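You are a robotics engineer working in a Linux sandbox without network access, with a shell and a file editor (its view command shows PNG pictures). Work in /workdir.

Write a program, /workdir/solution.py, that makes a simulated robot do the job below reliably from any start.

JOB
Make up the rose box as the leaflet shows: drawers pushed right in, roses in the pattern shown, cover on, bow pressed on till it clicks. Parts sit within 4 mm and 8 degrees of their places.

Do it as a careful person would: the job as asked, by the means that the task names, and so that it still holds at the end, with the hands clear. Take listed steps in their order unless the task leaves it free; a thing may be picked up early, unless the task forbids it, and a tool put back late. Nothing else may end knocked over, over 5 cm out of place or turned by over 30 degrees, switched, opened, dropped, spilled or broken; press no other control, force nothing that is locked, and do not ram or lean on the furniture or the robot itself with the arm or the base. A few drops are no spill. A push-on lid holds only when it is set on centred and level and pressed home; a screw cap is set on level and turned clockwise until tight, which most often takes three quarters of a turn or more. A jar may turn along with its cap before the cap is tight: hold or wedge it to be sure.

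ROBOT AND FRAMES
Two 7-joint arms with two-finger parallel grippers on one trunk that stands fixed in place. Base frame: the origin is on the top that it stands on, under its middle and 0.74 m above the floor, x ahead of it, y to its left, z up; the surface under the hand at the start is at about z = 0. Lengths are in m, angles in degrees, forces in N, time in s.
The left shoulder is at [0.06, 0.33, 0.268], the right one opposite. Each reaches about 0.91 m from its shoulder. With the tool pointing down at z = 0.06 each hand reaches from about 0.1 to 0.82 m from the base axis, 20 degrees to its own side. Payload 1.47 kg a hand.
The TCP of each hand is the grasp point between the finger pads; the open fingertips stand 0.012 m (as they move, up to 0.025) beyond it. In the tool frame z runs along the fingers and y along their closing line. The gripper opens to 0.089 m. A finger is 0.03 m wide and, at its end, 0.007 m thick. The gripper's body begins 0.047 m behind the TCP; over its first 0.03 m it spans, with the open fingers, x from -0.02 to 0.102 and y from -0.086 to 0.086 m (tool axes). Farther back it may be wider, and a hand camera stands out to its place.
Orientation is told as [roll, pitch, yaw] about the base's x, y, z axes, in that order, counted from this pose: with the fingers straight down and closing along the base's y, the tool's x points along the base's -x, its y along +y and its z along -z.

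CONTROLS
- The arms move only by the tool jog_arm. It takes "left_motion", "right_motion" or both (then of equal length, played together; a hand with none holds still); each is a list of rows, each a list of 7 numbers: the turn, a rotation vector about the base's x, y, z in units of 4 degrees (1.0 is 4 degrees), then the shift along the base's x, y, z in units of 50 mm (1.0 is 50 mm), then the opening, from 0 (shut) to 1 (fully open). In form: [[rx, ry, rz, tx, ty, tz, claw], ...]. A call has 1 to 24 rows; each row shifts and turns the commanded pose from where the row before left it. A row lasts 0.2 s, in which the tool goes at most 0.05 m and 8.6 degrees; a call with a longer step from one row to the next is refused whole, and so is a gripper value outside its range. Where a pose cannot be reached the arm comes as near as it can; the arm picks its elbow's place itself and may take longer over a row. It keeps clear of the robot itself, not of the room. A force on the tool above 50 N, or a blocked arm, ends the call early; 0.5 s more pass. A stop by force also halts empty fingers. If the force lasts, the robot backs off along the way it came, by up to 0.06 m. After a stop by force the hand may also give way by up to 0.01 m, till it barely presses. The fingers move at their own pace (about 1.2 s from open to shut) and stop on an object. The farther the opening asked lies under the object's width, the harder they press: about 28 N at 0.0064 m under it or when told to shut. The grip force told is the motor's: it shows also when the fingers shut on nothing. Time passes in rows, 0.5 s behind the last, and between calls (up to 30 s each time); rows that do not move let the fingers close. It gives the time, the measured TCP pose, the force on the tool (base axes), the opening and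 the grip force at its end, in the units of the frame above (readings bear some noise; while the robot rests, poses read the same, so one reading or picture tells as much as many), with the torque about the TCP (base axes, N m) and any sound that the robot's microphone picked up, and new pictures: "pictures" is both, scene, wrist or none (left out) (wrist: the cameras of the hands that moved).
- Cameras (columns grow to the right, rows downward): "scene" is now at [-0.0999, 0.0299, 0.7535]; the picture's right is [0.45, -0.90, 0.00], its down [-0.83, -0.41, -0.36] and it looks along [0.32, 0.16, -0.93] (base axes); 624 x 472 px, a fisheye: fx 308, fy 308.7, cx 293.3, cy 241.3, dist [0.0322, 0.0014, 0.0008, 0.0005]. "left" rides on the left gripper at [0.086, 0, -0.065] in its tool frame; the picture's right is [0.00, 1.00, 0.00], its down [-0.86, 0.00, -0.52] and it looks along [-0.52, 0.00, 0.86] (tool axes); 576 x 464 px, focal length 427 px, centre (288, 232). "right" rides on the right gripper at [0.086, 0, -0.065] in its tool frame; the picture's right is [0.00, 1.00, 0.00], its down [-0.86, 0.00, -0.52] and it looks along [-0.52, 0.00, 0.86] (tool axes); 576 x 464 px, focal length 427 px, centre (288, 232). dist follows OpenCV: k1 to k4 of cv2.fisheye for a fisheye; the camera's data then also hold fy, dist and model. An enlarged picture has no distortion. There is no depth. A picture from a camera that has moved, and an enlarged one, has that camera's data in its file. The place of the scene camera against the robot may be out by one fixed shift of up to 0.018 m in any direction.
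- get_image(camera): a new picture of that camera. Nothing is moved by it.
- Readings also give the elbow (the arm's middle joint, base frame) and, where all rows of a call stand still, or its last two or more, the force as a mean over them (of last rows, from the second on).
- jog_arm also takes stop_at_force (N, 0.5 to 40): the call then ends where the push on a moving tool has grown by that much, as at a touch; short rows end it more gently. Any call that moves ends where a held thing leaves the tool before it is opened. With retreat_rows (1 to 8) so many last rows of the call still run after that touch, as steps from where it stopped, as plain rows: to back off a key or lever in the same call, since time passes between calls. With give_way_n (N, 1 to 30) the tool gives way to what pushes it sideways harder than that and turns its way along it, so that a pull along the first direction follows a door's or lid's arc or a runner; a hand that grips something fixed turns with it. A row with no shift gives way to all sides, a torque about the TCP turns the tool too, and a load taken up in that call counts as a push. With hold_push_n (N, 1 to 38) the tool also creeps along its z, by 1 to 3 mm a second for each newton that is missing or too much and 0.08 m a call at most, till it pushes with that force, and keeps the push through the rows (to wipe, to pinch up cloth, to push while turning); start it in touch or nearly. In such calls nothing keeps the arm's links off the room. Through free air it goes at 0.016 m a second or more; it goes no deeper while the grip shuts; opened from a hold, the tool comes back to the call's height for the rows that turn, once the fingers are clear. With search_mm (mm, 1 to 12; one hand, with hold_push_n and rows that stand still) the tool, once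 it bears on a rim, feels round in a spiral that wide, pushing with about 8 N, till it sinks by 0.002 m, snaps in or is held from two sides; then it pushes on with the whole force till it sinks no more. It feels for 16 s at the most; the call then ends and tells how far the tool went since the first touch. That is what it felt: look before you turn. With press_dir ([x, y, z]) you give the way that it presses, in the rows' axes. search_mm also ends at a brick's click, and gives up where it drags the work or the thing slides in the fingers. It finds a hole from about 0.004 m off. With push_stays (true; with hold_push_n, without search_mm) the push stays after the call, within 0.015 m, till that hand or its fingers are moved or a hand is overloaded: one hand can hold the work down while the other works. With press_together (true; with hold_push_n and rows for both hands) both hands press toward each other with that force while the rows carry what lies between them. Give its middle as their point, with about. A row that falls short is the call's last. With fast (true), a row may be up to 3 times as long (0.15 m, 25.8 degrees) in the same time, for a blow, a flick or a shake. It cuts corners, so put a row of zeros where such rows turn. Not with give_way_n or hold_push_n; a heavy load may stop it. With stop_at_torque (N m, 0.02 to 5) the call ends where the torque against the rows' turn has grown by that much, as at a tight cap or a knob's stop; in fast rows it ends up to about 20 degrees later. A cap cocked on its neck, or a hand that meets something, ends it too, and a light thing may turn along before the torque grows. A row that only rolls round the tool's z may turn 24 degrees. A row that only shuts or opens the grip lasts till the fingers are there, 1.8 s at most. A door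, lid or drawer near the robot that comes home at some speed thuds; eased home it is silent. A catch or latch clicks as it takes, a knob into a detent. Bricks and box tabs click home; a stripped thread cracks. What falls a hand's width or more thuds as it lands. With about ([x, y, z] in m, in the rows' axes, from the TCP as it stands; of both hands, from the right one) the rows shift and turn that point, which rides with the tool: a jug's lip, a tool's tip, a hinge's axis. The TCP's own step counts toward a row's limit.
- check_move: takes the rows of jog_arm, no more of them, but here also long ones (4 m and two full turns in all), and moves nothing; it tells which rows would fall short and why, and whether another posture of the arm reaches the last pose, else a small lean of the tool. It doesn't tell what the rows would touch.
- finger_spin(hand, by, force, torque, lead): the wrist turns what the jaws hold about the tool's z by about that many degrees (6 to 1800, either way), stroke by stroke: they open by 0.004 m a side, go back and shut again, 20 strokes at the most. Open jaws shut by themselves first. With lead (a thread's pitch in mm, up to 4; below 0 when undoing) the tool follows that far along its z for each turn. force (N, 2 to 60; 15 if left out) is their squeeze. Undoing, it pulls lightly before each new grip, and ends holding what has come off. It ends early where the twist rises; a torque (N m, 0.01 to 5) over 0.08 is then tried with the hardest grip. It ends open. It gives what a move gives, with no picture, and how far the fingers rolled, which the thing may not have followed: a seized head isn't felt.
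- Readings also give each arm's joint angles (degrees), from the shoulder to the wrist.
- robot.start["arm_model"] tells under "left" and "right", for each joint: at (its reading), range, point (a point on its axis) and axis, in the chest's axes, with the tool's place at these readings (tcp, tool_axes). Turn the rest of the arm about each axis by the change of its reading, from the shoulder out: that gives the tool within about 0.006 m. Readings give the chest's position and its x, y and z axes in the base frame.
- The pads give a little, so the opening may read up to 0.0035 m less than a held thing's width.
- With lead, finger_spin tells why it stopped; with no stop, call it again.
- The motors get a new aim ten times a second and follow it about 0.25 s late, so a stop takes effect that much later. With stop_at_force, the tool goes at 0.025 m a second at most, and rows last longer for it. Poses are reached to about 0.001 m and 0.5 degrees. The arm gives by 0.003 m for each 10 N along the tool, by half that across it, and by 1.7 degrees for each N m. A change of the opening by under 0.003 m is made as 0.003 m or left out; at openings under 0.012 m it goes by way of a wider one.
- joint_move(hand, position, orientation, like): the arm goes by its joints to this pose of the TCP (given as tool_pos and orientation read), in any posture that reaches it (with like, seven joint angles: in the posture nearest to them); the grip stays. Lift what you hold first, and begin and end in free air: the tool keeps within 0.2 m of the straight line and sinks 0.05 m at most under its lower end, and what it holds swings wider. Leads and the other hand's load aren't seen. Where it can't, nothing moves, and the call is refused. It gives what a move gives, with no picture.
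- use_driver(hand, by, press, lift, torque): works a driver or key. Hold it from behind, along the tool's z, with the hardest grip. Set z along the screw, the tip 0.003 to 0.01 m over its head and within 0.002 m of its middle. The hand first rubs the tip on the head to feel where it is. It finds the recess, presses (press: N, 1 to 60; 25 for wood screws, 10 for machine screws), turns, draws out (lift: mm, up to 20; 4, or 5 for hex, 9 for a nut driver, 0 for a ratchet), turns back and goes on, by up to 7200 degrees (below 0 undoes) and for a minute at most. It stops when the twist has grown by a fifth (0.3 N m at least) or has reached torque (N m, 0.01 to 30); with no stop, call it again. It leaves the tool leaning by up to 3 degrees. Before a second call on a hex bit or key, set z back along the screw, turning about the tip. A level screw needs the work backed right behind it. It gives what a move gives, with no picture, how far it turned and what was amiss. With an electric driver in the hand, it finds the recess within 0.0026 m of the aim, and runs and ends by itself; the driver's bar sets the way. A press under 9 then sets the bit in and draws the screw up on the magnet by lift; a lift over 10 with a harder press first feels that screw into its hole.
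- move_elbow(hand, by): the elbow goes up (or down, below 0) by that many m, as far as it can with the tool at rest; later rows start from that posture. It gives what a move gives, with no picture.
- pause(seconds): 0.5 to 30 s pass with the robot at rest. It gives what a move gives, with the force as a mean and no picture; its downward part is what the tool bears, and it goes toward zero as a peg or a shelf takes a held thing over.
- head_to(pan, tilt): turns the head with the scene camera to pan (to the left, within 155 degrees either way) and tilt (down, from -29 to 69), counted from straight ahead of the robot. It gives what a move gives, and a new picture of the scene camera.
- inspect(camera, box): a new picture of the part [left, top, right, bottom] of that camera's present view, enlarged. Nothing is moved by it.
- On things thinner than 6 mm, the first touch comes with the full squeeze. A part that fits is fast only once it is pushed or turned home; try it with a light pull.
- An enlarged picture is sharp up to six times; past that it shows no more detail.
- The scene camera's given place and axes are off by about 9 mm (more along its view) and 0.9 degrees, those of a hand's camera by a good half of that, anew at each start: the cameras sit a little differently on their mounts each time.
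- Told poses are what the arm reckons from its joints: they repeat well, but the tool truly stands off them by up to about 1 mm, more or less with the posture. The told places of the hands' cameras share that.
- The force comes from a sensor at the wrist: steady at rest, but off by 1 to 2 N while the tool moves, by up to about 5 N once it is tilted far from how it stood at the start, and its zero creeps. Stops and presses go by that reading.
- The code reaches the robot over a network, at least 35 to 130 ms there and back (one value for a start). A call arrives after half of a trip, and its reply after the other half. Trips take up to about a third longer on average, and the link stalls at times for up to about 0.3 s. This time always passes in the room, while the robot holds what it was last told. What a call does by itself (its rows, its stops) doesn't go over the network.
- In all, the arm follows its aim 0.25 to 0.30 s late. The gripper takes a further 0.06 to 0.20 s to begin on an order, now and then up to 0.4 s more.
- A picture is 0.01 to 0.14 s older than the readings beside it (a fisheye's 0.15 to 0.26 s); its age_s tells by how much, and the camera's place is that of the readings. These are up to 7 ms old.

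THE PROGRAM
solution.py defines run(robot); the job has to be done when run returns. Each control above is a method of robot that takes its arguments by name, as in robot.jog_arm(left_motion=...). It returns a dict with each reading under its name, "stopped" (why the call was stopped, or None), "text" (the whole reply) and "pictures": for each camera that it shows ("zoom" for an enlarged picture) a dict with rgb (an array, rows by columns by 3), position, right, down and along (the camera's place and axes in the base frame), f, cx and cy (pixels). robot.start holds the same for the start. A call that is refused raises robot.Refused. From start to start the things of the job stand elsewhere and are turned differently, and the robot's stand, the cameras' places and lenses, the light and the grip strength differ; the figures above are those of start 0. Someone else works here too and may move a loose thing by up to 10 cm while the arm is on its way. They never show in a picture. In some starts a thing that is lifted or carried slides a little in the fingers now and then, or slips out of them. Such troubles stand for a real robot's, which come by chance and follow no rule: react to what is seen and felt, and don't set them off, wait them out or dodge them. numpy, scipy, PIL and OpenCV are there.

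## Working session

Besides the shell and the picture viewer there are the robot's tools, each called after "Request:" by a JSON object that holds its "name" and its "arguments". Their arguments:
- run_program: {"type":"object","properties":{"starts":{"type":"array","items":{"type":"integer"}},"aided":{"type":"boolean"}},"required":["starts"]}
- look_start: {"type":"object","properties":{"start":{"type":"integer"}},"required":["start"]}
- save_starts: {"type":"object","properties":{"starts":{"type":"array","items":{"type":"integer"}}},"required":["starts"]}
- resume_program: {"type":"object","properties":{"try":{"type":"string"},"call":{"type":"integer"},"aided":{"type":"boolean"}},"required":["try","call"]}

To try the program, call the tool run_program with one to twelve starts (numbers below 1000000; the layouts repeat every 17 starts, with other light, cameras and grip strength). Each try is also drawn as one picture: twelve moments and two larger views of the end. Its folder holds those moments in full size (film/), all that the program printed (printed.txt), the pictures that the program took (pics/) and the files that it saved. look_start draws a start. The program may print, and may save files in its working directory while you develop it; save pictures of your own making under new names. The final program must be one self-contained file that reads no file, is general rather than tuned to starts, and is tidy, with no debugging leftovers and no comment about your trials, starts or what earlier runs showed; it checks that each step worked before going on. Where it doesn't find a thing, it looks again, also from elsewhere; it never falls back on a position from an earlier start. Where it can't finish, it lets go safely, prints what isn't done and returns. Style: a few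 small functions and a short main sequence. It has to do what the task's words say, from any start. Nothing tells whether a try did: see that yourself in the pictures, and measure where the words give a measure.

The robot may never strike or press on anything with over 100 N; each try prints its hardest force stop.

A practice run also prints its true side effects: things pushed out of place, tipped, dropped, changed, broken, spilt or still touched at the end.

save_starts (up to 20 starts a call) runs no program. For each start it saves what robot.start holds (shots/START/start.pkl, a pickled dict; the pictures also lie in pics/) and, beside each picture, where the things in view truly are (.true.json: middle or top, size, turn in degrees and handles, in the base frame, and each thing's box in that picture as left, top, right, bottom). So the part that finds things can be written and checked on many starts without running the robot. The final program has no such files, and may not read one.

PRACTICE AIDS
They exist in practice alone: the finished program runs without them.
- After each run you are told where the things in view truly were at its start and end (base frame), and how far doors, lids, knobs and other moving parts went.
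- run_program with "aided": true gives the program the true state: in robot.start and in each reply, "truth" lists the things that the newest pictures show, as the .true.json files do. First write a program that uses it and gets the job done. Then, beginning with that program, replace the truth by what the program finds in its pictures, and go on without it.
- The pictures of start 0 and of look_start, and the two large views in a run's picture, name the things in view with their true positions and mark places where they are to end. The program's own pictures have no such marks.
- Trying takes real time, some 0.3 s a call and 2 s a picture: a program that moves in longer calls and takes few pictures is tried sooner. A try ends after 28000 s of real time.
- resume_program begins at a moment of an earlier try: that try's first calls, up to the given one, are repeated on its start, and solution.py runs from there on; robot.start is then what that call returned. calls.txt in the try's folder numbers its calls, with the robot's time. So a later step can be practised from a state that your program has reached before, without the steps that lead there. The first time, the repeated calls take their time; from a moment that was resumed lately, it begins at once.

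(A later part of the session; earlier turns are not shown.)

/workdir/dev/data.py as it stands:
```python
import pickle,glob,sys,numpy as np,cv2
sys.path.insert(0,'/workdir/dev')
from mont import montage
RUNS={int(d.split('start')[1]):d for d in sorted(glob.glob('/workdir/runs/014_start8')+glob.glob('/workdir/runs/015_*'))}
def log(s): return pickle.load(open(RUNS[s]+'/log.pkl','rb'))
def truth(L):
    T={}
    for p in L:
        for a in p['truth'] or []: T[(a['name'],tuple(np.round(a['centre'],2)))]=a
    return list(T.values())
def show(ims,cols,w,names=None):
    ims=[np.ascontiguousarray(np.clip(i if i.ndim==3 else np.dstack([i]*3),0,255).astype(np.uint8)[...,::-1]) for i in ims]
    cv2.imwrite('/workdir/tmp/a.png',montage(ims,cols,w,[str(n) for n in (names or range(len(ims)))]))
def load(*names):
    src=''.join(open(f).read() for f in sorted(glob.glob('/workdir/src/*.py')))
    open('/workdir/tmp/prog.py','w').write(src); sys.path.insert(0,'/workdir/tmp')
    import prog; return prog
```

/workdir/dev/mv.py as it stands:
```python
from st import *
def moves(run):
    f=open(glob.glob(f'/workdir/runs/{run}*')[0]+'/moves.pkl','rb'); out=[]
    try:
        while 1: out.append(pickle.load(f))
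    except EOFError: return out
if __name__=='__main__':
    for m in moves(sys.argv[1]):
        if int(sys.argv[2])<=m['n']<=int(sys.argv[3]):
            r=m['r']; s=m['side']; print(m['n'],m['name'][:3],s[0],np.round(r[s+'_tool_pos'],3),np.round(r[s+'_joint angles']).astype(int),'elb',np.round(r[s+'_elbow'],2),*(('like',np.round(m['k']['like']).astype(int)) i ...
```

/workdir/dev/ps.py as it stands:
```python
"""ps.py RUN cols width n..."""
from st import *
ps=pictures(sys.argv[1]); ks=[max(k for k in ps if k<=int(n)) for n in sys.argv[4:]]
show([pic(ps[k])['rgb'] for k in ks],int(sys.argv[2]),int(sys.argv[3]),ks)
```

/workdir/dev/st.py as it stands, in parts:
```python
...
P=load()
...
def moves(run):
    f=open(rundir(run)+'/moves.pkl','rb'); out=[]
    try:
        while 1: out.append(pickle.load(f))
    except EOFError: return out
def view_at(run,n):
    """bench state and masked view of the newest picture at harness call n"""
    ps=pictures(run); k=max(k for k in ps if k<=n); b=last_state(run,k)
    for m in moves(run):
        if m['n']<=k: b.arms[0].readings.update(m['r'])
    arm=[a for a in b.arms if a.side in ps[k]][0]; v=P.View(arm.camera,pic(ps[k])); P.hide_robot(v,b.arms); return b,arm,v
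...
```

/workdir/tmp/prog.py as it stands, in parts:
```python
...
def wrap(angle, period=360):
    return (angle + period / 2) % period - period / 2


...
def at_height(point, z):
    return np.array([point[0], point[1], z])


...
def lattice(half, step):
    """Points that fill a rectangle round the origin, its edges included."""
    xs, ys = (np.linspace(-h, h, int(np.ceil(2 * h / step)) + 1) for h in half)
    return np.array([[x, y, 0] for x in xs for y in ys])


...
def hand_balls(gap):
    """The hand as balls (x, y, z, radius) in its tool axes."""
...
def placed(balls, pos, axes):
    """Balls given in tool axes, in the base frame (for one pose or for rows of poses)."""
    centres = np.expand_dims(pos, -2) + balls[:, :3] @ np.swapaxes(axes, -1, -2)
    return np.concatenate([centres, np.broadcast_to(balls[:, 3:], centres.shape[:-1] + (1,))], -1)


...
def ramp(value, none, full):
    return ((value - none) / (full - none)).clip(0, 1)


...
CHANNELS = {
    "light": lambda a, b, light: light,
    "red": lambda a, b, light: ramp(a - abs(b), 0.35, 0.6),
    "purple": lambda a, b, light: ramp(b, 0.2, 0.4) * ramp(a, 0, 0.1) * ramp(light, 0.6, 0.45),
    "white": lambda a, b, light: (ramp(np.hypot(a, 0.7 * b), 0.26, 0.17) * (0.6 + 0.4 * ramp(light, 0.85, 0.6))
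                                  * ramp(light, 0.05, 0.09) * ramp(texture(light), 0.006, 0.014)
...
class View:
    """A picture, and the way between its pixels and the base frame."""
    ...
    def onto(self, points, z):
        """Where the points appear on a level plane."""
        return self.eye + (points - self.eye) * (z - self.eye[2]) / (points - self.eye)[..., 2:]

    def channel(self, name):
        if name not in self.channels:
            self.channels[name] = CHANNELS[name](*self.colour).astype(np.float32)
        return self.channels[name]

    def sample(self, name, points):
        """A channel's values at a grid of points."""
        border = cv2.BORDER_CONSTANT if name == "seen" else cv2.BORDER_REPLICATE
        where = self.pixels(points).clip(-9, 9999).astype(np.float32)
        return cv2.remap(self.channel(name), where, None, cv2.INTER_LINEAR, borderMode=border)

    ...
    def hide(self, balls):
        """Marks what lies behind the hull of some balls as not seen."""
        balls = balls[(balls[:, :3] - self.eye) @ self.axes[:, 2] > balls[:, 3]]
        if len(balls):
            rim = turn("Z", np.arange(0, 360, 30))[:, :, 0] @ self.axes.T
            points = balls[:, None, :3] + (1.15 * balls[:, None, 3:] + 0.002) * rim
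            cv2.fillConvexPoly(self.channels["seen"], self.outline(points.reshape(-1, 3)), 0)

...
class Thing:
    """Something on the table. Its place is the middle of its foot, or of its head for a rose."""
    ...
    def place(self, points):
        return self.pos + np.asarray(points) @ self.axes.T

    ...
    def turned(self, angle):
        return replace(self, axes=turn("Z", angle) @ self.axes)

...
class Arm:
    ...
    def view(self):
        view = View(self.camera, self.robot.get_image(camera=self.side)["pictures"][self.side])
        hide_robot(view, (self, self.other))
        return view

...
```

```bash
cd /workdir/dev && cat ../src/15_camera.py; python3 ps.py 048_start92 3 430 364 372 429 482 536 578; grep -h "cover in hand" ../runs/04[0-8]*/log.txt | sed -E 's/.*hand cover\([^)]* s([-0-9.]+)\)<([^>]*)>.*true (.*)/\1 | \2 | \3/' | sort | awk 'NR<=14 || NR%6==0'
```

```text
# ---------------------------------------------------------------- pictures

def ramp(value, none, full):
    return ((value - none) / (full - none)).clip(0, 1)


def texture(light):
    """How much fine detail there is round each pixel."""
    level = np.log(light + 0.04)
    detail = cv2.GaussianBlur(abs(level - cv2.GaussianBlur(level, (0, 0), 2)), (0, 0), 1.5)
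    return cv2.erode(cv2.dilate(detail, np.ones((3, 3))), np.ones((9, 9)))


# How much a pixel looks like something, from its log red/green (a), log blue/green (b) and lightness.
CHANNELS = {
    "light": lambda a, b, light: light,
    "red": lambda a, b, light: ramp(a - abs(b), 0.35, 0.6),
    "purple": lambda a, b, light: ramp(b, 0.2, 0.4) * ramp(a, 0, 0.1) * ramp(light, 0.6, 0.45),
    "white": lambda a, b, light: (ramp(np.hypot(a, 0.7 * b), 0.26, 0.17) * (0.6 + 0.4 * ramp(light, 0.85, 0.6))
                                  * ramp(light, 0.05, 0.09) * ramp(texture(light), 0.006, 0.014)
                                  * ramp(-a - 0.5 * b, 0.15, 0.07)),
    "green": lambda a, b, light: ramp(-a - b, 0.45, 0.65) * ramp(-a, 0.1, 0.2),
    "foam": lambda a, b, light: ramp(-a - 0.5 * b, 0.05, 0.17) * ramp(light, 0.8, 0.6),
    "yellow": lambda a, b, light: ramp(-b - a, 0.17, 0.33) * ramp(-b, 0.28, 0.42) * ramp(a, -0.1, 0),
    "pink": lambda a, b, light: ramp(a, 0.12, 0.22) * ramp(b, 0, 0.08) * ramp(a - b, 0, 0.08) * ramp(light, 0.2, 0.3),
    "lilac": lambda a, b, light: ramp(b - a, 0, 0.08) * ramp(b, 0.1, 0.2) * ramp(light, 0.2, 0.3) * ramp(a, 0, 0.05),
    "peg": lambda a, b, light: ramp(abs(a - 0.44), 0.2, 0.1) * ramp(abs(b - 0.15), 0.15, 0.08) * ramp(light, 0.3, 0.4),
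    "copper": lambda a, b, light: ramp(a - b, 0, 0.4),
    "brown": lambda a, b, light: ramp(a - b, 0.3, 0.45) * ramp(-b, 0.12, 0.22),
    "wall": lambda a, b, light: ramp(a - b, 0.1, 0.22),
    "cream": lambda a, b, light: ramp(light, 0.35, 0.8),
    "dim": lambda a, b, light: ramp(light, 0.72, 0.45),
    "ink": lambda a, b, light: ramp(light, 0.8, 0.55),
    "other": lambda a, b, light: np.maximum(ramp(texture(light), 0.01, 0.03), ramp(light, 0.45, 0.35)),
}


def square(middle, count, step):
    """A level grid of points round the middle: rows go along x, columns along y."""
    offsets = np.arange(-count, count + 1) * step
    return middle + np.stack(np.broadcast_arrays(offsets[:, None], offsets[None], 0.0), -1)


class Camera:
    """A camera with what has been learnt of it: how it sits on its mount, and its colour cast."""

    def __init__(self):
        self.mount = np.zeros(7)  # turn (radians) and shift in its own axes, share of focal length
        self.casts = []

    def white(self, rgb):
        """The table's colour in a picture: the bright part of it, with the cast of the first pictures."""
        pixels = rgb[::6, ::6].reshape(-1, 3)
        low, high = np.percentile(pixels[:, 1], [72, 94])
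        bright = np.median(pixels[(pixels[:, 1] >= low) & (pixels[:, 1] <= high)], axis=0)
        self.casts.append(bright)
        usual = np.median(self.casts[:9], axis=0)
        return usual * max(bright[1] / usual[1], 0.85)


class View:
    """A picture, and the way between its pixels and the base frame."""

    def __init__(self, camera, picture):
        self.camera, self.picture = camera, picture
        rgb = cv2.GaussianBlur(np.asarray(picture["rgb"], np.float32), (0, 0), 0.8)
        rgb /= camera.white(rgb)
        red, green, blue = np.log(rgb + 0.04).transpose(2, 0, 1)
        self.colour = red - green, blue - green, rgb.mean(2)
        self.channels = {"seen": (np.asarray(picture["rgb"]).max(2) > 0).astype(np.float32)}
        self.channels["seen"] = cv2.morphologyEx(self.channels["seen"], cv2.MORPH_CLOSE, np.ones((9, 9)))
        self.centre = np.array([picture["cx"], picture["cy"]])
        self.told_axes = np.array([picture["right"], picture["down"], picture["along"]], float).T

    eye = property(lambda self: self.picture["position"] + self.told_axes @ self.camera.mount[3:6])
    axes = property(lambda self: self.told_axes @ Rotation.from_rotvec(self.camera.mount[:3]).as_matrix())
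    focal = property(lambda self: self.picture["f"] * (1 + self.camera.mount[6]))

    def pixels(self, points):
        local = (points - self.eye) @ self.axes
        return self.centre + self.focal * local[..., :2] / local[..., 2:].clip(1e-3)

    def onto(self, points, z):
        """Where the points appear on a level plane."""
        return self.eye + (points - self.eye) * (z - self.eye[2]) / (points - self.eye)[..., 2:]

    def channel(self, name):
        if name not in self.channels:
            self.channels[name] = CHANNELS[name](*self.colour).astype(np.float32)
        return self.channels[name]

    def sample(self, name, points):
        """A channel's values at a grid of points."""
        border = cv2.BORDER_CONSTANT if name == "seen" else cv2.BORDER_REPLICATE
        where = self.pixels(points).clip(-9, 9999).astype(np.float32)
        return cv2.remap(self.channel(name), where, None, cv2.INTER_LINEAR, borderMode=border)

    def outline(self, points):
        return cv2.convexHull(self.pixels(points).clip(-9999, 9999).astype(np.int32))

    def shows(self, point, radius):
        """Whether the picture holds all of a level disc."""
        return self.sample("seen", square(point, 4, radius / 4)).mean() > 0.9

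    def hide(self, balls):
        """Marks what lies behind the hull of some balls as not seen."""
        balls = balls[(balls[:, :3] - self.eye) @ self.axes[:, 2] > balls[:, 3]]
        if len(balls):
            rim = turn("Z", np.arange(0, 360, 30))[:, :, 0] @ self.axes.T
            points = balls[:, None, :3] + (1.15 * balls[:, None, 3:] + 0.002) * rim
            cv2.fillConvexPoly(self.channels["seen"], self.outline(points.reshape(-1, 3)), 0)

    def without(self, things, margin):
        """The same view with some things and the arms' columns marked as not seen."""
        view = copy(self)
        view.channels = {**self.channels, "seen": self.channels["seen"].copy()}
        for thing in things:
            view.hide(np.concatenate([solid.corners() for solid in thing.solids()]) + [0, 0, 0, margin])
        for column in COLUMNS:
            view.hide(column.corners())
        return view


def flatten(pictures, step=0.0015):
    """Joins pictures that were taken from one place into one that looks straight down on the table."""
    grid = square(np.array([0.38, 0.22, 0]), int(0.82 / step), step)
    grid = grid[abs(grid[:, 0, 0] - 0.4) < 0.47]
    rgb, nearest = np.zeros(grid.shape, np.uint8), np.ones(grid.shape[:2])
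    for picture in pictures:
        view = View(Camera(), picture)
        pixels = view.pixels(grid).astype(np.float32)
        off = abs(2 * pixels / picture["rgb"].shape[1::-1] - 1).max(-1) + 0.01
        rgb[off < nearest] = cv2.remap(picture["rgb"], pixels, None, cv2.INTER_LINEAR)[off < nearest]
        nearest = np.minimum(nearest, off)
    row, column = (view.eye - grid[0, 0])[:2] / step
    return dict(rgb=rgb, position=view.eye, right=(0, 1, 0), down=(1, 0, 0), along=(0, 0, -1),
                f=view.eye[2] / step, cx=column, cy=row)
0.02 | -0.4,0.6 8.2 | [-0.1  0.  44.7] t1 dyaw -18.2
0.03 | 0.3,-0.3 1.3 | [ 5.5 -0.2 45.8] t0 dyaw 2.2
0.05 | -0.3,1.0 0.5 | [-0.1  0.6 44.2] t0 dyaw -0.0
0.05 | -0.4,-0.6 -0.2 | [ 0.5  0.6 44.5] t0 dyaw -0.3
0.06 | 0.3,0.0 -2.3 | [ 0.4 -0.5 44.7] t0 dyaw 1.3
0.07 | -8.5,-5.1 3.9 | [ 8.8 -0.2 46.3] t4 dyaw -4.4
0.07 | 1.6,-0.8 3.5 | [-0.9 -0.2 44.6] t0 dyaw 0.0
0.08 | -0.9,0.5 0.2 | [-6.6  0.3 45.1] t0 dyaw -0.2
0.08 | 0.4,0.3 1.1 | [-0.4  0.2 43.8] t0 dyaw -0.1
0.08 | 14.7,5.8 0.6 | [14.5  0.6 45.6] t2 dyaw -1.1
0.08 | 3.1,-2.6 -4.9 | [ 3.3  0.2 48.1] t3 dyaw 1.9
0.08 | 3.5,1.9 -3.0 | [ 3.5 -0.1 45.9] t0 dyaw -5.0
0.09 | -0.9,0.6 4.0 | [ 0.3  0.2 46.1] t0 dyaw -1.0
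0.09 | -2.7,-2.1 1.4 | [ 4.7  0.1 54.4] t4 dyaw 4.1
0.10 | -0.4,0.1 -1.2 | [-0.3  0.3 44.7] t0 dyaw -0.3
0.11 | 0.4,-0.4 -0.7 | [ 6.6  0.2 44.8] t0 dyaw 0.2
0.12 | 0.9,1.0 1.8 | [-1.1  0.2 45.6] t0 dyaw -1.3
0.16 | -0.5,0.3 -0.1 | [ 0.2  0.3 44.3] t0 dyaw -0.4
0.21 | -0.3,-0.2 0.8 | [ 1.4 -0.  43.8] t0 dyaw -1.3
```

View /workdir/tmp/a.png

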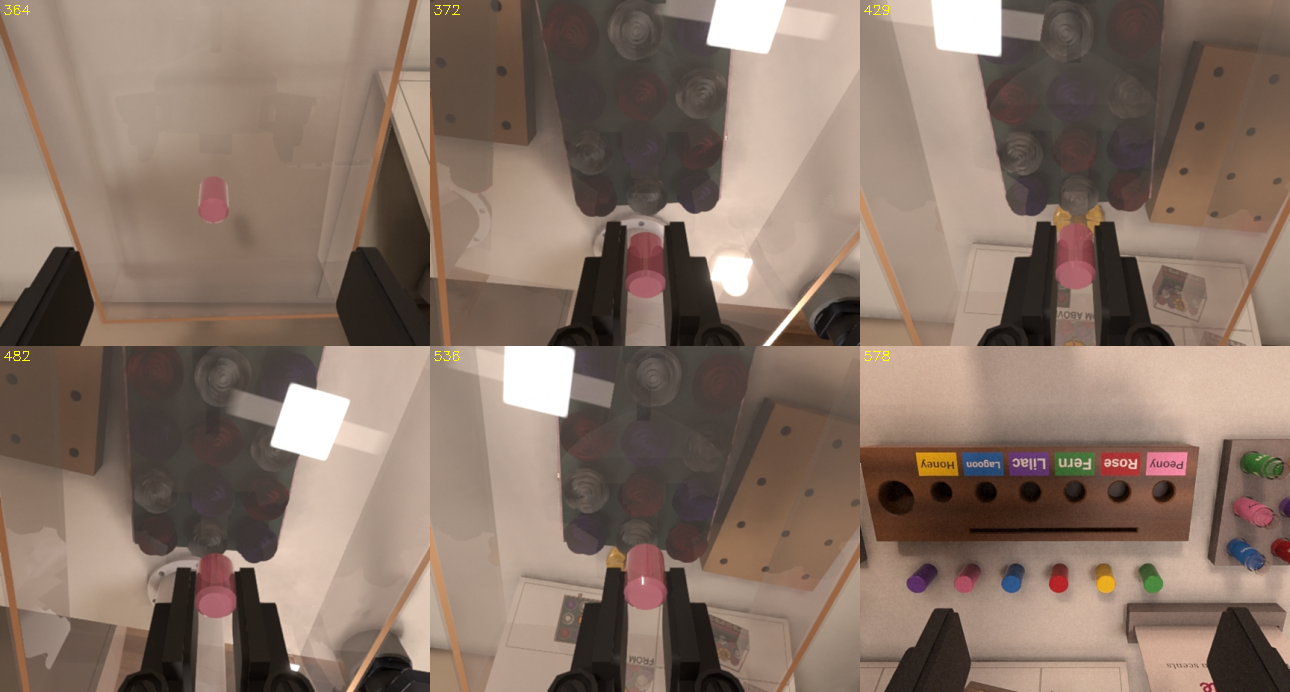

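```bash
cd /workdir/dev && grep -h "lost hold" ../runs/0[34]*/log.txt | grep TROUBLE | sed -E 's/.*hold of the //; s/:[0-9]+//g; s/(red|white|purple) rose/rose/' | sort | uniq -c | sort -rn | cut -c1-120; grep -H "cover in hand" ../runs/0[34]*/log.txt | sed -E 's/.*runs\/([^/]*)\/log.txt:\[([0-9]+).*hand cover\([^)]* s([-0-9.]+)\)<([^>]*)>.*true (.*)/\1 \2 \3 | \4 | \5/' | awk '{d=$NF; e=$6; if (d<0) d=-d; if (e<0) e=-e; if (d>2.5||e>2.5) print}'; grep -c "cover top" ../runs/0[34]*/log.txt | awk -F: '{c[$2]++} END{for(k in c) print k, c[k]}'; python3 mv.py 048_start92 364 376 | cut -c1-170
```

```text
     10 drawer | call < jog < go < take
      2 rose | call < swing < <genexpr> < travel
      2 drawer | call < swing < <genexpr> < travel
      2 cover | call < jog < feel < nest_cover
      2 bow | call < swing < <genexpr> < travel
      1 rose | call < jog < go < take
      1 drawer | call < jog < feel < set_level
      1 cover | call < jog < go < take
      1 bow | call < jog < go < take
034_start10 537 0.12 | 1.0,0.9 -2.8 | [ 0.7  0.2 45.2] t0 dyaw 0.3
038_start17 518 0.10 | -0.6,0.3 -0.2 | [ 0.2 -0.3 44.9] t0 dyaw -3.3
038_start19 671 0.04 | -0.4,-12.6 -0.8 | [12.   0.9 51.9] t3 dyaw -9.2
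040_start25 603 0.09 | -2.7,-2.1 1.4 | [ 4.7  0.1 54.4] t4 dyaw 4.1
040_start58 472 0.16 | 2.1,0.1 -0.1 | [-1.5  0.  45.3] t1 dyaw 7.1
041_start61 523 0.07 | 1.6,-0.8 3.5 | [-0.9 -0.2 44.6] t0 dyaw 0.0
041_start93 490 0.08 | 3.1,-2.6 -4.9 | [ 3.3  0.2 48.1] t3 dyaw 1.9
041_start93 547 0.10 | 2.8,-2.0 0.2 | [ 5.6 -0.6 51.5] t1 dyaw 7.8
047_start68 476 0.19 | -1.8,-0.2 0.2 | [-2.   0.  43.6] t0 dyaw -2.7
048_start108 460 0.12 | -0.8,0.2 -2.7 | [ 0.5  0.4 44.2] t0 dyaw -0.8
048_start109 375 0.09 | -0.9,0.6 4.0 | [ 0.3  0.2 46.1] t0 dyaw -1.0
048_start92 372 0.02 | -0.4,0.6 8.2 | [-0.1  0.  44.7] t1 dyaw -18.2
048_start92 429 0.08 | 3.5,1.9 -3.0 | [ 3.5 -0.1 45.9] t0 dyaw -5.0
048_start92 482 0.07 | -8.5,-5.1 3.9 | [ 8.8 -0.2 46.3] t4 dyaw -4.4
0 21
1 67
2 2
4 2
9 1
11 1
365 jog l [0.59  0.09  0.123] [  20   28    4   98   -2   55 -154] elb [0.23 0.26 0.5 ] [-0.2 -0.2  1.2] 0.04 
366 jog l [0.59  0.089 0.082] [  20   31    5  100   -3   50 -154] elb [0.24 0.26 0.49] [-0.1 -0.3  1.1] 0.04 
367 jog l [0.59  0.089 0.082] [  20   31    5  100   -3   50 -154] elb [0.24 0.26 0.49] [ 0.  -0.3  1.2] 0.0139 
368 jog l [0.59  0.089 0.152] [  20   26    6   96   -3   59 -154] elb [0.22 0.27 0.51] [-0.1 -0.2 -1.7] 0.0139 
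369 jog l [0.59  0.089 0.193] [  19   23    6   92   -2   65 -154] elb [0.21 0.27 0.52] [-0.1 -0.2 -1.7] 0.0139 
370 joi l [0.59  0.09  0.293] [  19   22    7   78   -2   80 -154] elb [0.2  0.27 0.52] like [  18   22    8   78   -3   80 -154] 
371 joi l [0.311 0.353 0.291] [ -6 -46   0 144   0  82   2] elb [-0.11  0.31  0.51] like [ -6 -46   0 144   0  82   2] 
373 jog l [0.294 0.351 0.207] [ -6 -50   0 160   0  70   2] elb [-0.13  0.31  0.5 ] [-0.3 -0.1 -1.7] 0.0139 
374 jog l [0.292 0.347 0.19 ] [ -5 -51   2 163   0  67   4] elb [-0.13  0.31  0.49] [-0.4  0.2 -1.2] 0.0139 STOP
375 jog l [0.292 0.346 0.188] [ -5 -51   3 164   0  66   4] elb [-0.13  0.31  0.49] [-0.1 -1.  -0.1] 0.0137 STOP
376 jog l [0.292 0.345 0.188] [ -5 -51   4 164   0  66   5] elb [-0.13  0.31  0.49] [ 0.3 -1.2 -0.1] 0.0137 STOP
```

```bash
cd /workdir/dev && grep -n "def _err" -A22 harness.py | head -60; cat > c1.py <<'E'
"""dataset of in-hand cover pictures"""
from st import *
import re,os
out=[]
for d in sorted(glob.glob('/workdir/runs/0[34]*')):
    run=os.path.basename(d)
    if not os.path.exists(d+'/shots.txt') or not os.path.exists(d+'/moves.pkl'): continue
    for m in re.finditer(r'\[(\d+) \d+s\] cover in hand cover\(([^ ]*) y(\S+) s(\S+)\)<([^ ]*) ([^>]*)> cover\(([^ ]*) y(\S+) s\S+\)<([^ ]*) ([^>]*)> true \[([^\]]*)\] t(\d+)',open(d+'/log.txt').read()):
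        n=int(m.group(1))
        try: b,arm,v=view_at(run,n)
        except Exception as e: print(run,n,e); continue
        f=lambda i:np.array(m.group(i).split(','),float)
        out.append(dict(run=run,n=n,pic=v.picture,cam=arm.camera,pos=arm.pos,axes=arm.axes,load=f(7),yaw=float(m.group(8)),err=f(9)/1000,dyaw=float(m.group(10)),olderr=f(5),olddyaw=float(m.group(6)),oldscore=float(m.group(4)),true=np.array(m.group(11).split(),float)/1000,tilt=int(m.group(12))))
print(len(out)); pickle.dump(out,open('/workdir/tmp/covers.pkl','wb'))
E
python3 c1.py | tail -5
```

```text
35:def _err(t):
36-    s=f'{t.kind}({t.pos[0]:.3f},{t.pos[1]:.3f},{t.pos[2]:.3f} y{t.yaw:.0f}'+(f' t{t.tilt:.0f}' if t.tilt>1 else '')+f' s{t.score:.2f})'
37-    c=[a for a in _R.truth.values() if _NAME.get(t.kind,'soap rose' if t.is_rose else '')==a['name']]
38-    if not c: return s
39-    pos=t.place([0,-0.0065,0]) if t.kind=='drawer' else t.place([0,0,-0.0148]) if t.is_rose else t.pos
40-    a=min(c,key=lambda a:norm(a['centre'][:2]-pos[:2])); d=(pos[:2]-a['centre'][:2])*1000
41-    y='' if t.kind=='bow' else f" t{a['tilt']}" if t.is_rose else f" {wrap(t.yaw-a['yaw'],180 if t.kind in('cover','rack') else 360):.1f}"
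42-    return s+f'<{d[0]:.1f},{d[1]:.1f}{y}>'
43-def _held(arm):
44-    t=arm.load; c=[a for a in _R.last if _NAME.get(t.kind,'soap rose')==a['name']]
45-    if not c: return ''
46-    a=min(c,key=lambda a:norm(a['centre']-t.pos)); return f"true {(1000*(a['centre']-arm.pos)@arm.axes).round(1)} t{a.get('tilt')} dyaw {wrap(a['yaw']-t.yaw,180):.1f}"
47-def _fmt(a):
48-    if isinstance(a,Thing): return _err(a)
49-    if isinstance(a,Arm): return a.side
50-    if isinstance(a,Move): return f'Move({a.arm.side} c{a.cost:.1f} {a.poses[-1][0].round(3)} lean{np.degrees(np.arccos(-a.poses[-1][1][2,2])):.0f})'
51-    if isinstance(a,(list,tuple)): return '['+' '.join(_fmt(b) for b in a)+']'
52-    if isinstance(a,np.ndarray): return str(a.round(4))
53-    if isinstance(a,float): return f'{a:.4f}'
54-    if isinstance(a,dict): return '{%d}'%len(a)
55-    if isinstance(a,(int,str,bool,type(None))): return str(a)
56-    return ''
57-def _trace(name):
80
```

```bash
cd /workdir/dev && cat > c2.py <<'E'
from st import *
D=pickle.load(open('/workdir/tmp/covers.pkl','rb'))
ims=[];names=[]
def ridge(v): return cv2.morphologyEx(v.channel('copper'),cv2.MORPH_TOPHAT,np.ones((19,19)))
for d in sorted(D,key=lambda d:d['oldscore'])[:16:2]:
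    v=P.View(d['cam'],d['pic'])
    ims+= [d['pic']['rgb'], np.uint8(np.dstack([ridge(v)*255,v.channel('peg')*255,v.channel('peg')*255]))]; names+=[d['run']+':'+str(d['n']),'']
show(ims,4,320,names)
E
python3 c2.py
```

```text
(no output)
```

View /workdir/tmp/a.png

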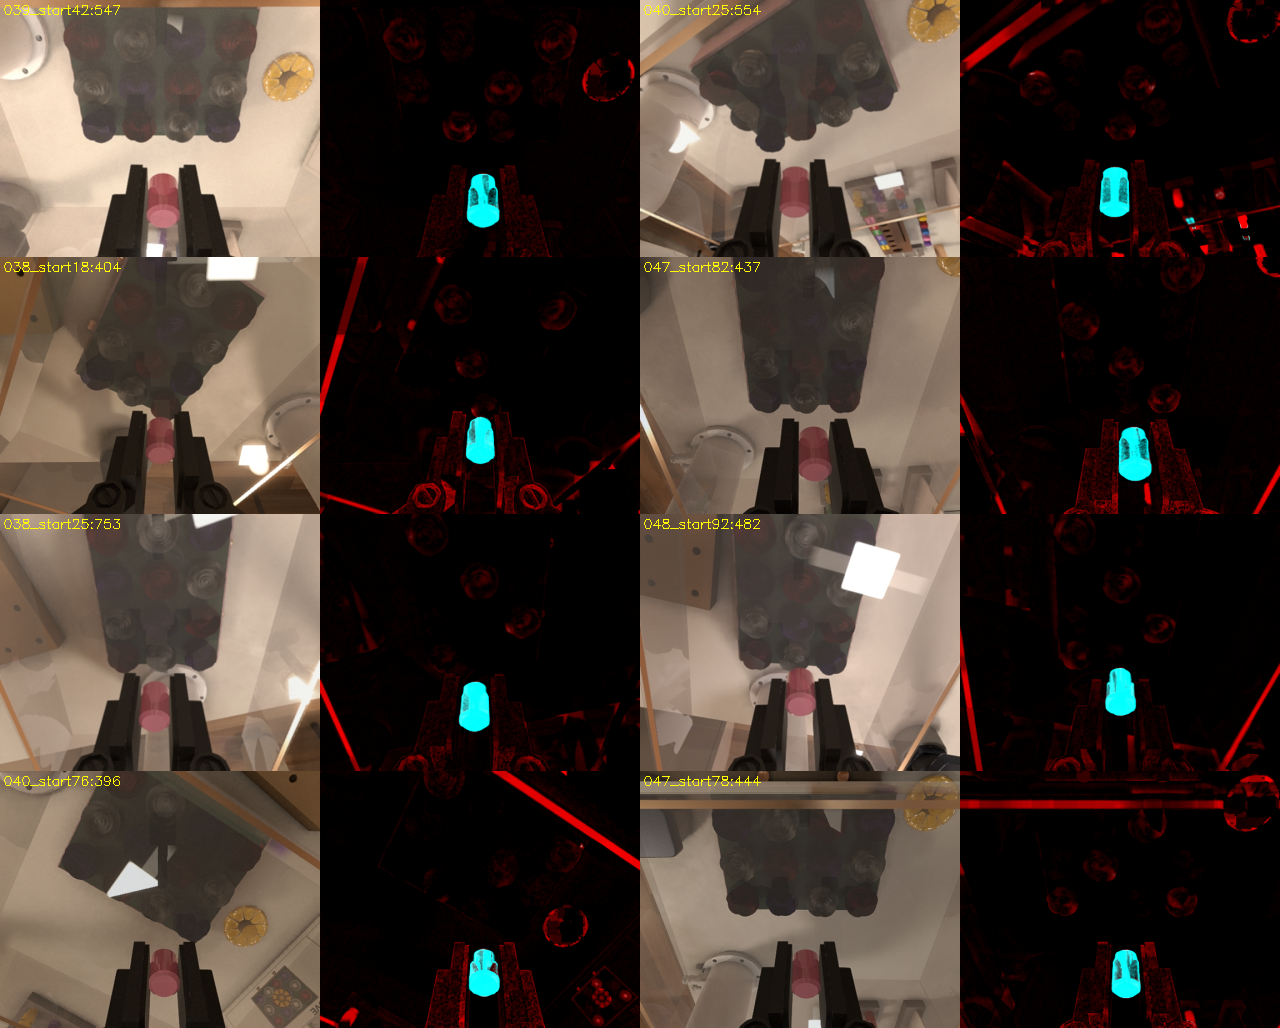

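```bash
cd /workdir/dev && cat > c3.py <<'E'
from st import *
from itertools import product
D=pickle.load(open('/workdir/tmp/covers.pkl','rb'))
turn,square,unit,norm,UP,Rotation,replace=P.turn,P.square,P.unit,P.norm,P.UP,P.Rotation,P.replace
BOX_HALF,COVER_Z,PEG_Z=P.BOX_HALF,P.COVER_Z,P.PEG_Z
P.CHANNELS['rim']=lambda a,b,light: cv2.GaussianBlur(cv2.morphologyEx(P.ramp(a-b,0,0.4),cv2.MORPH_TOPHAT,np.ones((27,27))),(0,0),4)
def hanging_cover(view, cover, hinge):
    middle = np.array([0, 0, (COVER_Z + PEG_Z) / 2])
    grid = square(cover.place(middle), 50, 0.0005)
    pink = cv2.morphologyEx(np.uint8(view.sample("peg", grid) > 0.5), cv2.MORPH_OPEN, np.ones((7, 7)))
    peg = grid[pink > 0].mean(0) if pink.any() else cover.place(middle)
    top = P.lattice(BOX_HALF - 0.0011, 0.004)
    rim = top[(abs(top[:, :2]) > BOX_HALF - 0.002).any(1)] + COVER_Z * UP - middle
    yaws, nods, sags = np.array(list(product(np.arange(-30, 30.1, 0.5), np.arange(-4.5, 5, 1.5), np.arange(-0.003, 0.0106, 0.0015)))).T
    axes = Rotation.from_rotvec(nods[:, None] * hinge, degrees=True).as_matrix() @ turn("Z", yaws) @ cover.axes
    pegs = view.onto(peg, peg[2] - sags[:, None])
    points = pegs[:, None] + rim @ axes.transpose(0, 2, 1)
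    scores = (view.sample("rim", points) * view.sample("seen", points)).sum(1)
    best = (scores - A * abs(yaws) - B * abs(nods) - C * abs(sags)).argmax()
    return replace(cover, pos=pegs[best] - axes[best] @ middle, axes=axes[best], score=scores[best]),nods[best],sags[best],pink.sum()
A,B,C=0.08,0.3,200
rows=[]
for d in D:
    v=P.View(d['cam'],d['pic'])
    hand=P.placed(P.hand_balls(0.014),d['pos'],d['axes']); m=P.hand_balls(0.014)
    for s in(-1,1): v.hide(hand[(s*m[:,1]>0)&(m[:,0]<0.05)&(m[:,2]>-0.06)])
    c=P.Thing('cover',d['load']).turned(d['yaw'])
    e,nod,sag,n=hanging_cover(v,c,d['axes'][:,1])
    truec=d['pos']+d['axes']@d['true']
    mid=e.place([0,0,0.037]); 
    rows.append((d['run'],d['n'],round(e.score,1),((mid-truec)@d['axes']*1000).round(1),round(P.wrap(e.yaw-(d['yaw']-d['dyaw']),180),1),float(nod),d['tilt'],round(sag*1000,1),int(n),'old',d['olddyaw'],d['dyaw']))
E_=np.array([r[3] for r in rows]); Y=np.array([r[4] for r in rows])
print('pos mean',E_.mean(0).round(2),'sd',E_.std(0).round(2),'yaw sd',Y.std().round(2),'old',np.std([r[10] for r in rows]).round(2))
for r in rows:
    if abs(r[4])>1.3 or abs(r[3]-E_.mean(0)).max()>2.5 or r[2]<5: print(*r)
E
python3 c3.py
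```

```text
pos mean [-5.04 -0.13  1.74] sd [2.1  0.93 1.05] yaw sd 1.24 old 1.62
034_start10 537 18.1 [-2.5  0.1 -1. ] -0.3 1.5 0 0.0 1626 old -2.8 -0.3
034_start11 495 25.5 [-9.8 -1.   1.5] 1.6 0.0 0 1.5 885 old -0.4 1.1
034_start13 383 22.0 [-8.4  0.4  1.5] 0.6 0.0 0 1.5 1015 old 0.1 -1.9
037_start26 389 24.2 [-7.8 -1.   1.5] 1.1 1.5 0 1.5 838 old -0.4 1.6
037_start33 404 29.4 [-2.5 -0.9  1.5] 0.4 1.5 1 1.5 1552 old -0.6 -1.1
038_start19 560 25.7 [-8.5 -0.6  1.5] -0.3 0.0 0 1.5 1015 old 0.2 0.7
038_start19 614 24.5 [-2.4  0.5  0.5] 0.2 0.0 1 1.5 1637 old 0.7 0.7
038_start19 671 22.6 [-6.5 -0.3  1.5] -2.3 -1.5 3 7.5 848 old -0.8 9.2
038_start25 753 14.3 [-1.9  1.3  2.9] -6.3 4.5 1 3.0 1540 old -2.3 -0.3
038_start28 383 26.8 [-9.5 -0.9  3. ] 0.3 0.0 0 3.0 910 old 0.3 0.8
038_start31 449 28.9 [-8.2  1.4  3. ] -1.1 0.0 0 3.0 1110 old -0.1 -0.1
039_start19 355 23.9 [-9.3 -0.7  1.5] -0.8 0.0 0 1.5 1063 old 0.2 0.7
039_start34 447 32.6 [-4.1  1.3  3. ] -1.7 0.0 0 3.0 1422 old -0.2 -1.2
039_start41 708 26.3 [-1.3 -0.7  3. ] 0.7 0.0 0 3.0 1163 old 0.2 0.2
039_start42 547 12.1 [-3.6  1.3 -2. ] -0.5 -3.0 0 -3.0 1267 old 0.5 -0.5
040_start25 554 14.9 [-4.2  2.3  1. ] -2.2 0.0 0 0.0 1915 old 1.3 -2.2
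040_start39 420 18.9 [-5.5 -0.2  3. ] 2.2 0.0 0 3.0 1627 old -0.3 0.2
040_start41 403 21.3 [-4.  -1.   1.5] 1.8 1.5 0 1.5 1253 old 1.8 1.3
040_start59 577 24.8 [-1.6 -1.   0.1] -0.2 1.5 0 1.5 1061 old -0.7 0.3
040_start76 396 18.7 [-1.9 -1.6  1. ] 0.7 3.0 0 1.5 1063 old 0.2 0.2
041_start51 466 31.9 [-1.6  0.1  0.5] -0.5 1.5 0 1.5 1479 old 0.0 -1.5
041_start52 421 18.0 [-4.9 -0.8  1.5] -1.7 1.5 0 1.5 1391 old -0.7 -0.2
041_start55 506 23.3 [-10.7   0.2   2.9] -0.9 0.0 0 3.0 914 old -0.4 -1.9
041_start61 523 18.1 [-3.3  0.3  1.9] -3.5 4.5 0 3.0 1692 old 3.5 0.0
041_start63 375 10.9 [-5.2 -0.3  2.5] 2.5 0.0 0 1.5 1740 old 0.5 0.0
041_start93 490 11.8 [-4.6  0.4  3.7] -1.4 -1.5 3 4.5 1834 old -4.9 -1.9
041_start93 547 12.9 [-2.5  0.9  1.6] 0.2 0.0 1 6.0 1617 old 0.2 -7.8
047_start72 561 21.0 [-8.1  0.2  1.4] 0.3 0.0 0 1.5 954 old -0.2 -1.2
047_start77 386 22.8 [-7.6 -0.7  2.5] 0.9 0.0 0 1.5 963 old -0.1 0.4
047_start78 444 20.0 [-1.1  0.  -1.5] 0.6 0.0 0 -1.5 1256 old 1.1 0.1
047_start82 437 11.9 [-9.6 -0.1  3. ] -0.7 -1.5 0 3.0 1298 old -0.2 0.3
048_start107 459 23.8 [-7.3  1.7  2. ] -1.7 0.0 0 3.0 1035 old -0.2 -0.2
048_start109 375 20.2 [-4.  -1.8 -0. ] 1.5 1.5 0 0.0 1174 old 4.0 1.0
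048_start116 421 13.1 [-6.1  1.5  0.5] -1.8 1.5 0 1.5 1178 old -2.3 -1.3
048_start144 391 11.6 [-3.2  0.7 -0.7] -2.2 1.5 0 -1.5 2011 old -0.7 -0.2
```

```bash
cd /workdir/dev && python3 - <<'E'
s=open('c3.py').read()
s=s.replace('''    middle = np.array([0, 0, (COVER_Z + PEG_Z) / 2])
''','''    middle = np.array([0, 0, PEG_Z - 0.001])
''').replace('''    peg = grid[pink > 0].mean(0) if pink.any() else cover.place(middle)
''','''    away = unit(P.at_height(cover.pos - view.eye, 0))
    pts = grid[pink > 0]
    peg = pts[pts @ away > (pts @ away).max() - 0.008].mean(0)
    peg = peg + away * ((pts @ away).max() - 0.0065 - peg @ away)
''')
open('c3.py','w').write(s)
E
python3 c3.py
```

```text
pos mean [-2.16 -0.08  2.19] sd [1.56 0.99 0.83] yaw sd 1.11 old 1.62
034_start11 495 25.9 [-1.3 -0.8  1.5] 1.6 0.0 0 1.5 694 old -0.4 1.1
035_start7 505 23.7 [-1.9 -1.4  1.5] 1.7 0.0 0 1.5 1292 old 1.7 0.2
037_start21 527 17.4 [ 2.9  0.8 -0. ] 0.6 3.0 0 0.0 1218 old 0.1 -0.9
038_start18 404 17.0 [-4.7 -0.2  3. ] 0.4 0.0 0 3.0 1108 old -0.6 -0.1
038_start25 753 13.9 [0.2 1.5 2.9] -4.8 3.0 1 3.0 1210 old -2.3 -0.3
039_start34 447 31.7 [-0.5  1.9  3. ] -2.2 1.5 0 3.0 1150 old -0.2 -1.2
039_start41 708 26.6 [ 5.2 -1.   3. ] 0.7 0.0 0 3.0 861 old 0.2 0.2
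040_start25 554 16.1 [-4.2  2.5  2.5] -2.2 -3.0 0 1.5 1287 old 1.3 -2.2
040_start41 403 21.1 [-3.1 -1.1  3. ] 2.3 0.0 0 3.0 997 old 1.8 1.3
041_start55 506 23.4 [-3.7  0.3  3. ] -1.4 0.0 0 3.0 674 old -0.4 -1.9
041_start61 523 18.3 [0.3 0.4 1.9] -3.5 4.5 0 3.0 1308 old 3.5 0.0
041_start93 547 12.1 [0.6 0.6 0.8] 1.2 -1.5 1 6.0 1043 old 0.2 -7.8
048_start109 375 20.5 [-2.5 -2.1  1.5] 1.5 0.0 0 1.5 870 old 4.0 1.0
048_start161 615 19.6 [-1.3  3.2  1.5] 2.1 1.5 0 1.5 935 old 0.1 0.6
048_start92 372 25.5 [-4.7 -1.1  1.5] 1.7 -1.5 1 1.5 1193 old 8.2 18.2
```

```bash
cd /workdir/dev && cat > c4.py <<'E'
from st import *
from itertools import product
D=pickle.load(open('/workdir/tmp/covers.pkl','rb'))
turn,square,unit,norm,UP,Rotation,replace=P.turn,P.square,P.unit,P.norm,P.UP,P.Rotation,P.replace
BOX_HALF,COVER_Z,PEG_Z=P.BOX_HALF,P.COVER_Z,P.PEG_Z
P.CHANNELS['rim']=lambda a,b,light: cv2.GaussianBlur(cv2.morphologyEx(P.ramp(a-b,0,0.4),cv2.MORPH_TOPHAT,np.ones((27,27))),(0,0),4)
G=np.array(list(product(np.arange(-30, 30.1, 0.5), np.arange(-4, 5, 2), np.arange(-0.003, 0.0106, 0.001)))).T
def hanging_cover(view, cover, hinge,usepeg):
    middle = np.array([0, 0, PEG_Z - 0.001])
    grid = square(cover.place(middle), 50, 0.0005)
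    pts = grid[cv2.morphologyEx(np.uint8(view.sample("peg", grid) > 0.5), cv2.MORPH_OPEN, np.ones((7, 7)))>0]
    away = unit(P.at_height(cover.pos - view.eye, 0))
    peg = pts[pts @ away > (pts @ away).max() - 0.008].mean(0)
    peg = peg + away * ((pts @ away).max() - 0.0065 - peg @ away)
    if usepeg==0: peg=cover.place(middle)+away*((peg-cover.place(middle))@away)
    top = P.lattice(BOX_HALF - 0.0011, 0.004)
    rim = top[(abs(top[:, :2]) > BOX_HALF - 0.002).any(1)] + (COVER_Z-0.002) * UP - middle
    yaws, nods, sags = G
    axes = Rotation.from_rotvec(nods[:, None] * hinge, degrees=True).as_matrix() @ turn("Z", yaws) @ cover.axes
    pegs = view.onto(peg, peg[2] - sags[:, None])
    points = pegs[:, None] + rim @ axes.transpose(0, 2, 1)
    scores = (view.sample("rim", points) * view.sample("seen", points)).sum(1)
    return scores, pegs+axes@(np.array([0,0,0.037])-middle)
for usepeg in (1,0):
  R=[]
  for d in D:
    v=P.View(d['cam'],d['pic'])
    hand=P.placed(P.hand_balls(0.014),d['pos'],d['axes']); m=P.hand_balls(0.014)
    for s in(-1,1): v.hide(hand[(s*m[:,1]>0)&(m[:,0]<0.05)&(m[:,2]>-0.06)])
    R.append(hanging_cover(v,P.Thing('cover',d['load']).turned(d['yaw']),d['axes'][:,1],usepeg))
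  for A,B,C in product((0.08,0.6,1.2),(0.3,1.2),(200,600)):
    Y=[];E=[]
    for d,(s,mid) in zip(D,R):
        i=(s-A*np.minimum(abs(G[0]),4)-0.05*abs(G[0])-B*abs(G[1])-C*abs(G[2])).argmax()
        Y.append(G[0][i]+d['dyaw']); E.append((mid[i]-d['pos'])@d['axes']*1000-d['true']*1000)
    Y=np.array(Y);E=np.array(E); print(usepeg,A,B,C,'yaw sd',Y.std().round(2),np.sort(abs(Y))[-4:].round(1),E.mean(0).round(1),E.std(0).round(1),abs(E).max(0).round(1))
print('belief',np.sort([abs(d['dyaw']) for d in D])[-12:], np.median([abs(d['dyaw']) for d in D]))
E
python3 c4.py
```

```text
1 0.08 0.3 200 yaw sd 1.27 [2.3 3.  4.1 5.8] [-0.8 -0.1  0.6] [2. 1. 1.] [8.4 3.2 3.4]
1 0.08 0.3 600 yaw sd 1.41 [3.  3.3 5.8 6.1] [-0.5 -0.1  0.3] [2.9 1.  1.8] [14.2  3.2 10.6]
1 0.08 1.2 200 yaw sd 1.91 [ 3.3  3.5  6.1 12.4] [-0.3 -0.1  0.3] [3. 1. 2.] [14.2  3.2 10.6]
1 0.08 1.2 600 yaw sd 1.89 [ 2.5  3.3  6.1 12.4] [-0.2 -0.1  0.2] [3. 1. 2.] [14.2  3.2 10.6]
1 0.6 0.3 200 yaw sd 0.96 [2.  2.2 2.2 4.1] [-0.8 -0.1  0.6] [2. 1. 1.] [8.4 3.2 3.4]
1 0.6 0.3 600 yaw sd 1.29 [2.2 2.2 4.1 7.8] [-0.5 -0.1  0.2] [2.9 1.  1.9] [15.6  3.2 12. ]
1 0.6 1.2 200 yaw sd 1.32 [2.3 2.4 4.1 7.8] [-0.4 -0.1  0.4] [2.6 1.  1.7] [11.7  3.2  8. ]
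1 0.6 1.2 600 yaw sd 1.32 [2.3 2.4 4.1 7.8] [-0.1 -0.1  0.2] [3. 1. 2.] [15.6  3.2 12. ]
1 1.2 0.3 200 yaw sd 1.29 [2.2 2.4 4.1 7.8] [-0.7 -0.1  0.5] [2.3 1.  1.3] [10.   3.2  7.6]
1 1.2 0.3 600 yaw sd 1.3 [2.2 2.4 4.1 7.8] [-0.4 -0.1  0.2] [3.  1.  1.9] [15.6  3.2 12. ]
1 1.2 1.2 200 yaw sd 1.33 [2.2 3.9 4.1 7.8] [-0.4 -0.1  0.4] [2.7 1.  1.7] [11.7  3.2  8. ]
1 1.2 1.2 600 yaw sd 1.35 [2.2 3.9 4.1 7.8] [-0.1 -0.1  0.2] [3. 1. 2.] [15.6  3.2 12. ]
0 0.08 0.3 200 yaw sd 1.07 [2.3 2.5 3.2 4.1] [-0.5  0.1  0.5] [2.1 0.5 1.2] [8.4 1.7 3.3]
0 0.08 0.3 600 yaw sd 1.72 [ 2.5  3.2  3.5 12.1] [-0.3  0.1  0.3] [2.8 0.6 1.8] [16.8  1.8 12.3]
0 0.08 1.2 200 yaw sd 2.0 [ 2.3  3.7 10.1 12.4] [-0.3  0.1  0.4] [2.6 0.5 1.7] [11.3  1.7  7.9]
0 0.08 1.2 600 yaw sd 1.79 [ 2.3  3.2  6.1 12.4] [-0.   0.1  0.2] [2.9 0.5 2. ] [14.2  1.8 10.6]
0 0.6 0.3 200 yaw sd 0.98 [1.9 2.2 2.3 4.1] [-0.6  0.1  0.5] [2.2 0.5 1.2] [8.4 1.7 4.8]
0 0.6 0.3 600 yaw sd 1.29 [2.3 3.2 4.1 7.3] [-0.2  0.1  0.1] [3.  0.6 2. ] [15.6  1.8 12. ]
0 0.6 1.2 200 yaw sd 1.26 [2.2 2.3 4.1 7.3] [-0.2  0.1  0.3] [2.9 0.6 2. ] [14.2  1.8 10.6]
0 0.6 1.2 600 yaw sd 1.26 [2.  3.2 4.1 7.3] [-0.1  0.1  0.2] [3.  0.6 2.1] [15.6  1.8 12. ]
0 1.2 0.3 200 yaw sd 1.28 [1.9 2.2 4.1 7.8] [-0.5  0.1  0.4] [2.8 0.5 1.8] [15.4  1.7 12.1]
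0 1.2 0.3 600 yaw sd 1.28 [2.  2.2 4.1 7.8] [-0.1  0.1  0.1] [3.1 0.6 2.1] [15.6  1.8 12. ]
0 1.2 1.2 200 yaw sd 1.27 [2.  2.2 4.1 7.8] [-0.2  0.1  0.3] [3.  0.6 2.1] [14.2  1.8 10.6]
0 1.2 1.2 600 yaw sd 1.27 [2.  2.2 4.1 7.8] [-0.1  0.1  0.2] [3.  0.6 2.1] [15.6  1.8 12. ]
belief [ 1.9  2.2  2.3  2.7  3.3  4.1  4.4  5.   7.1  7.8  9.2 18.2] 0.75
```

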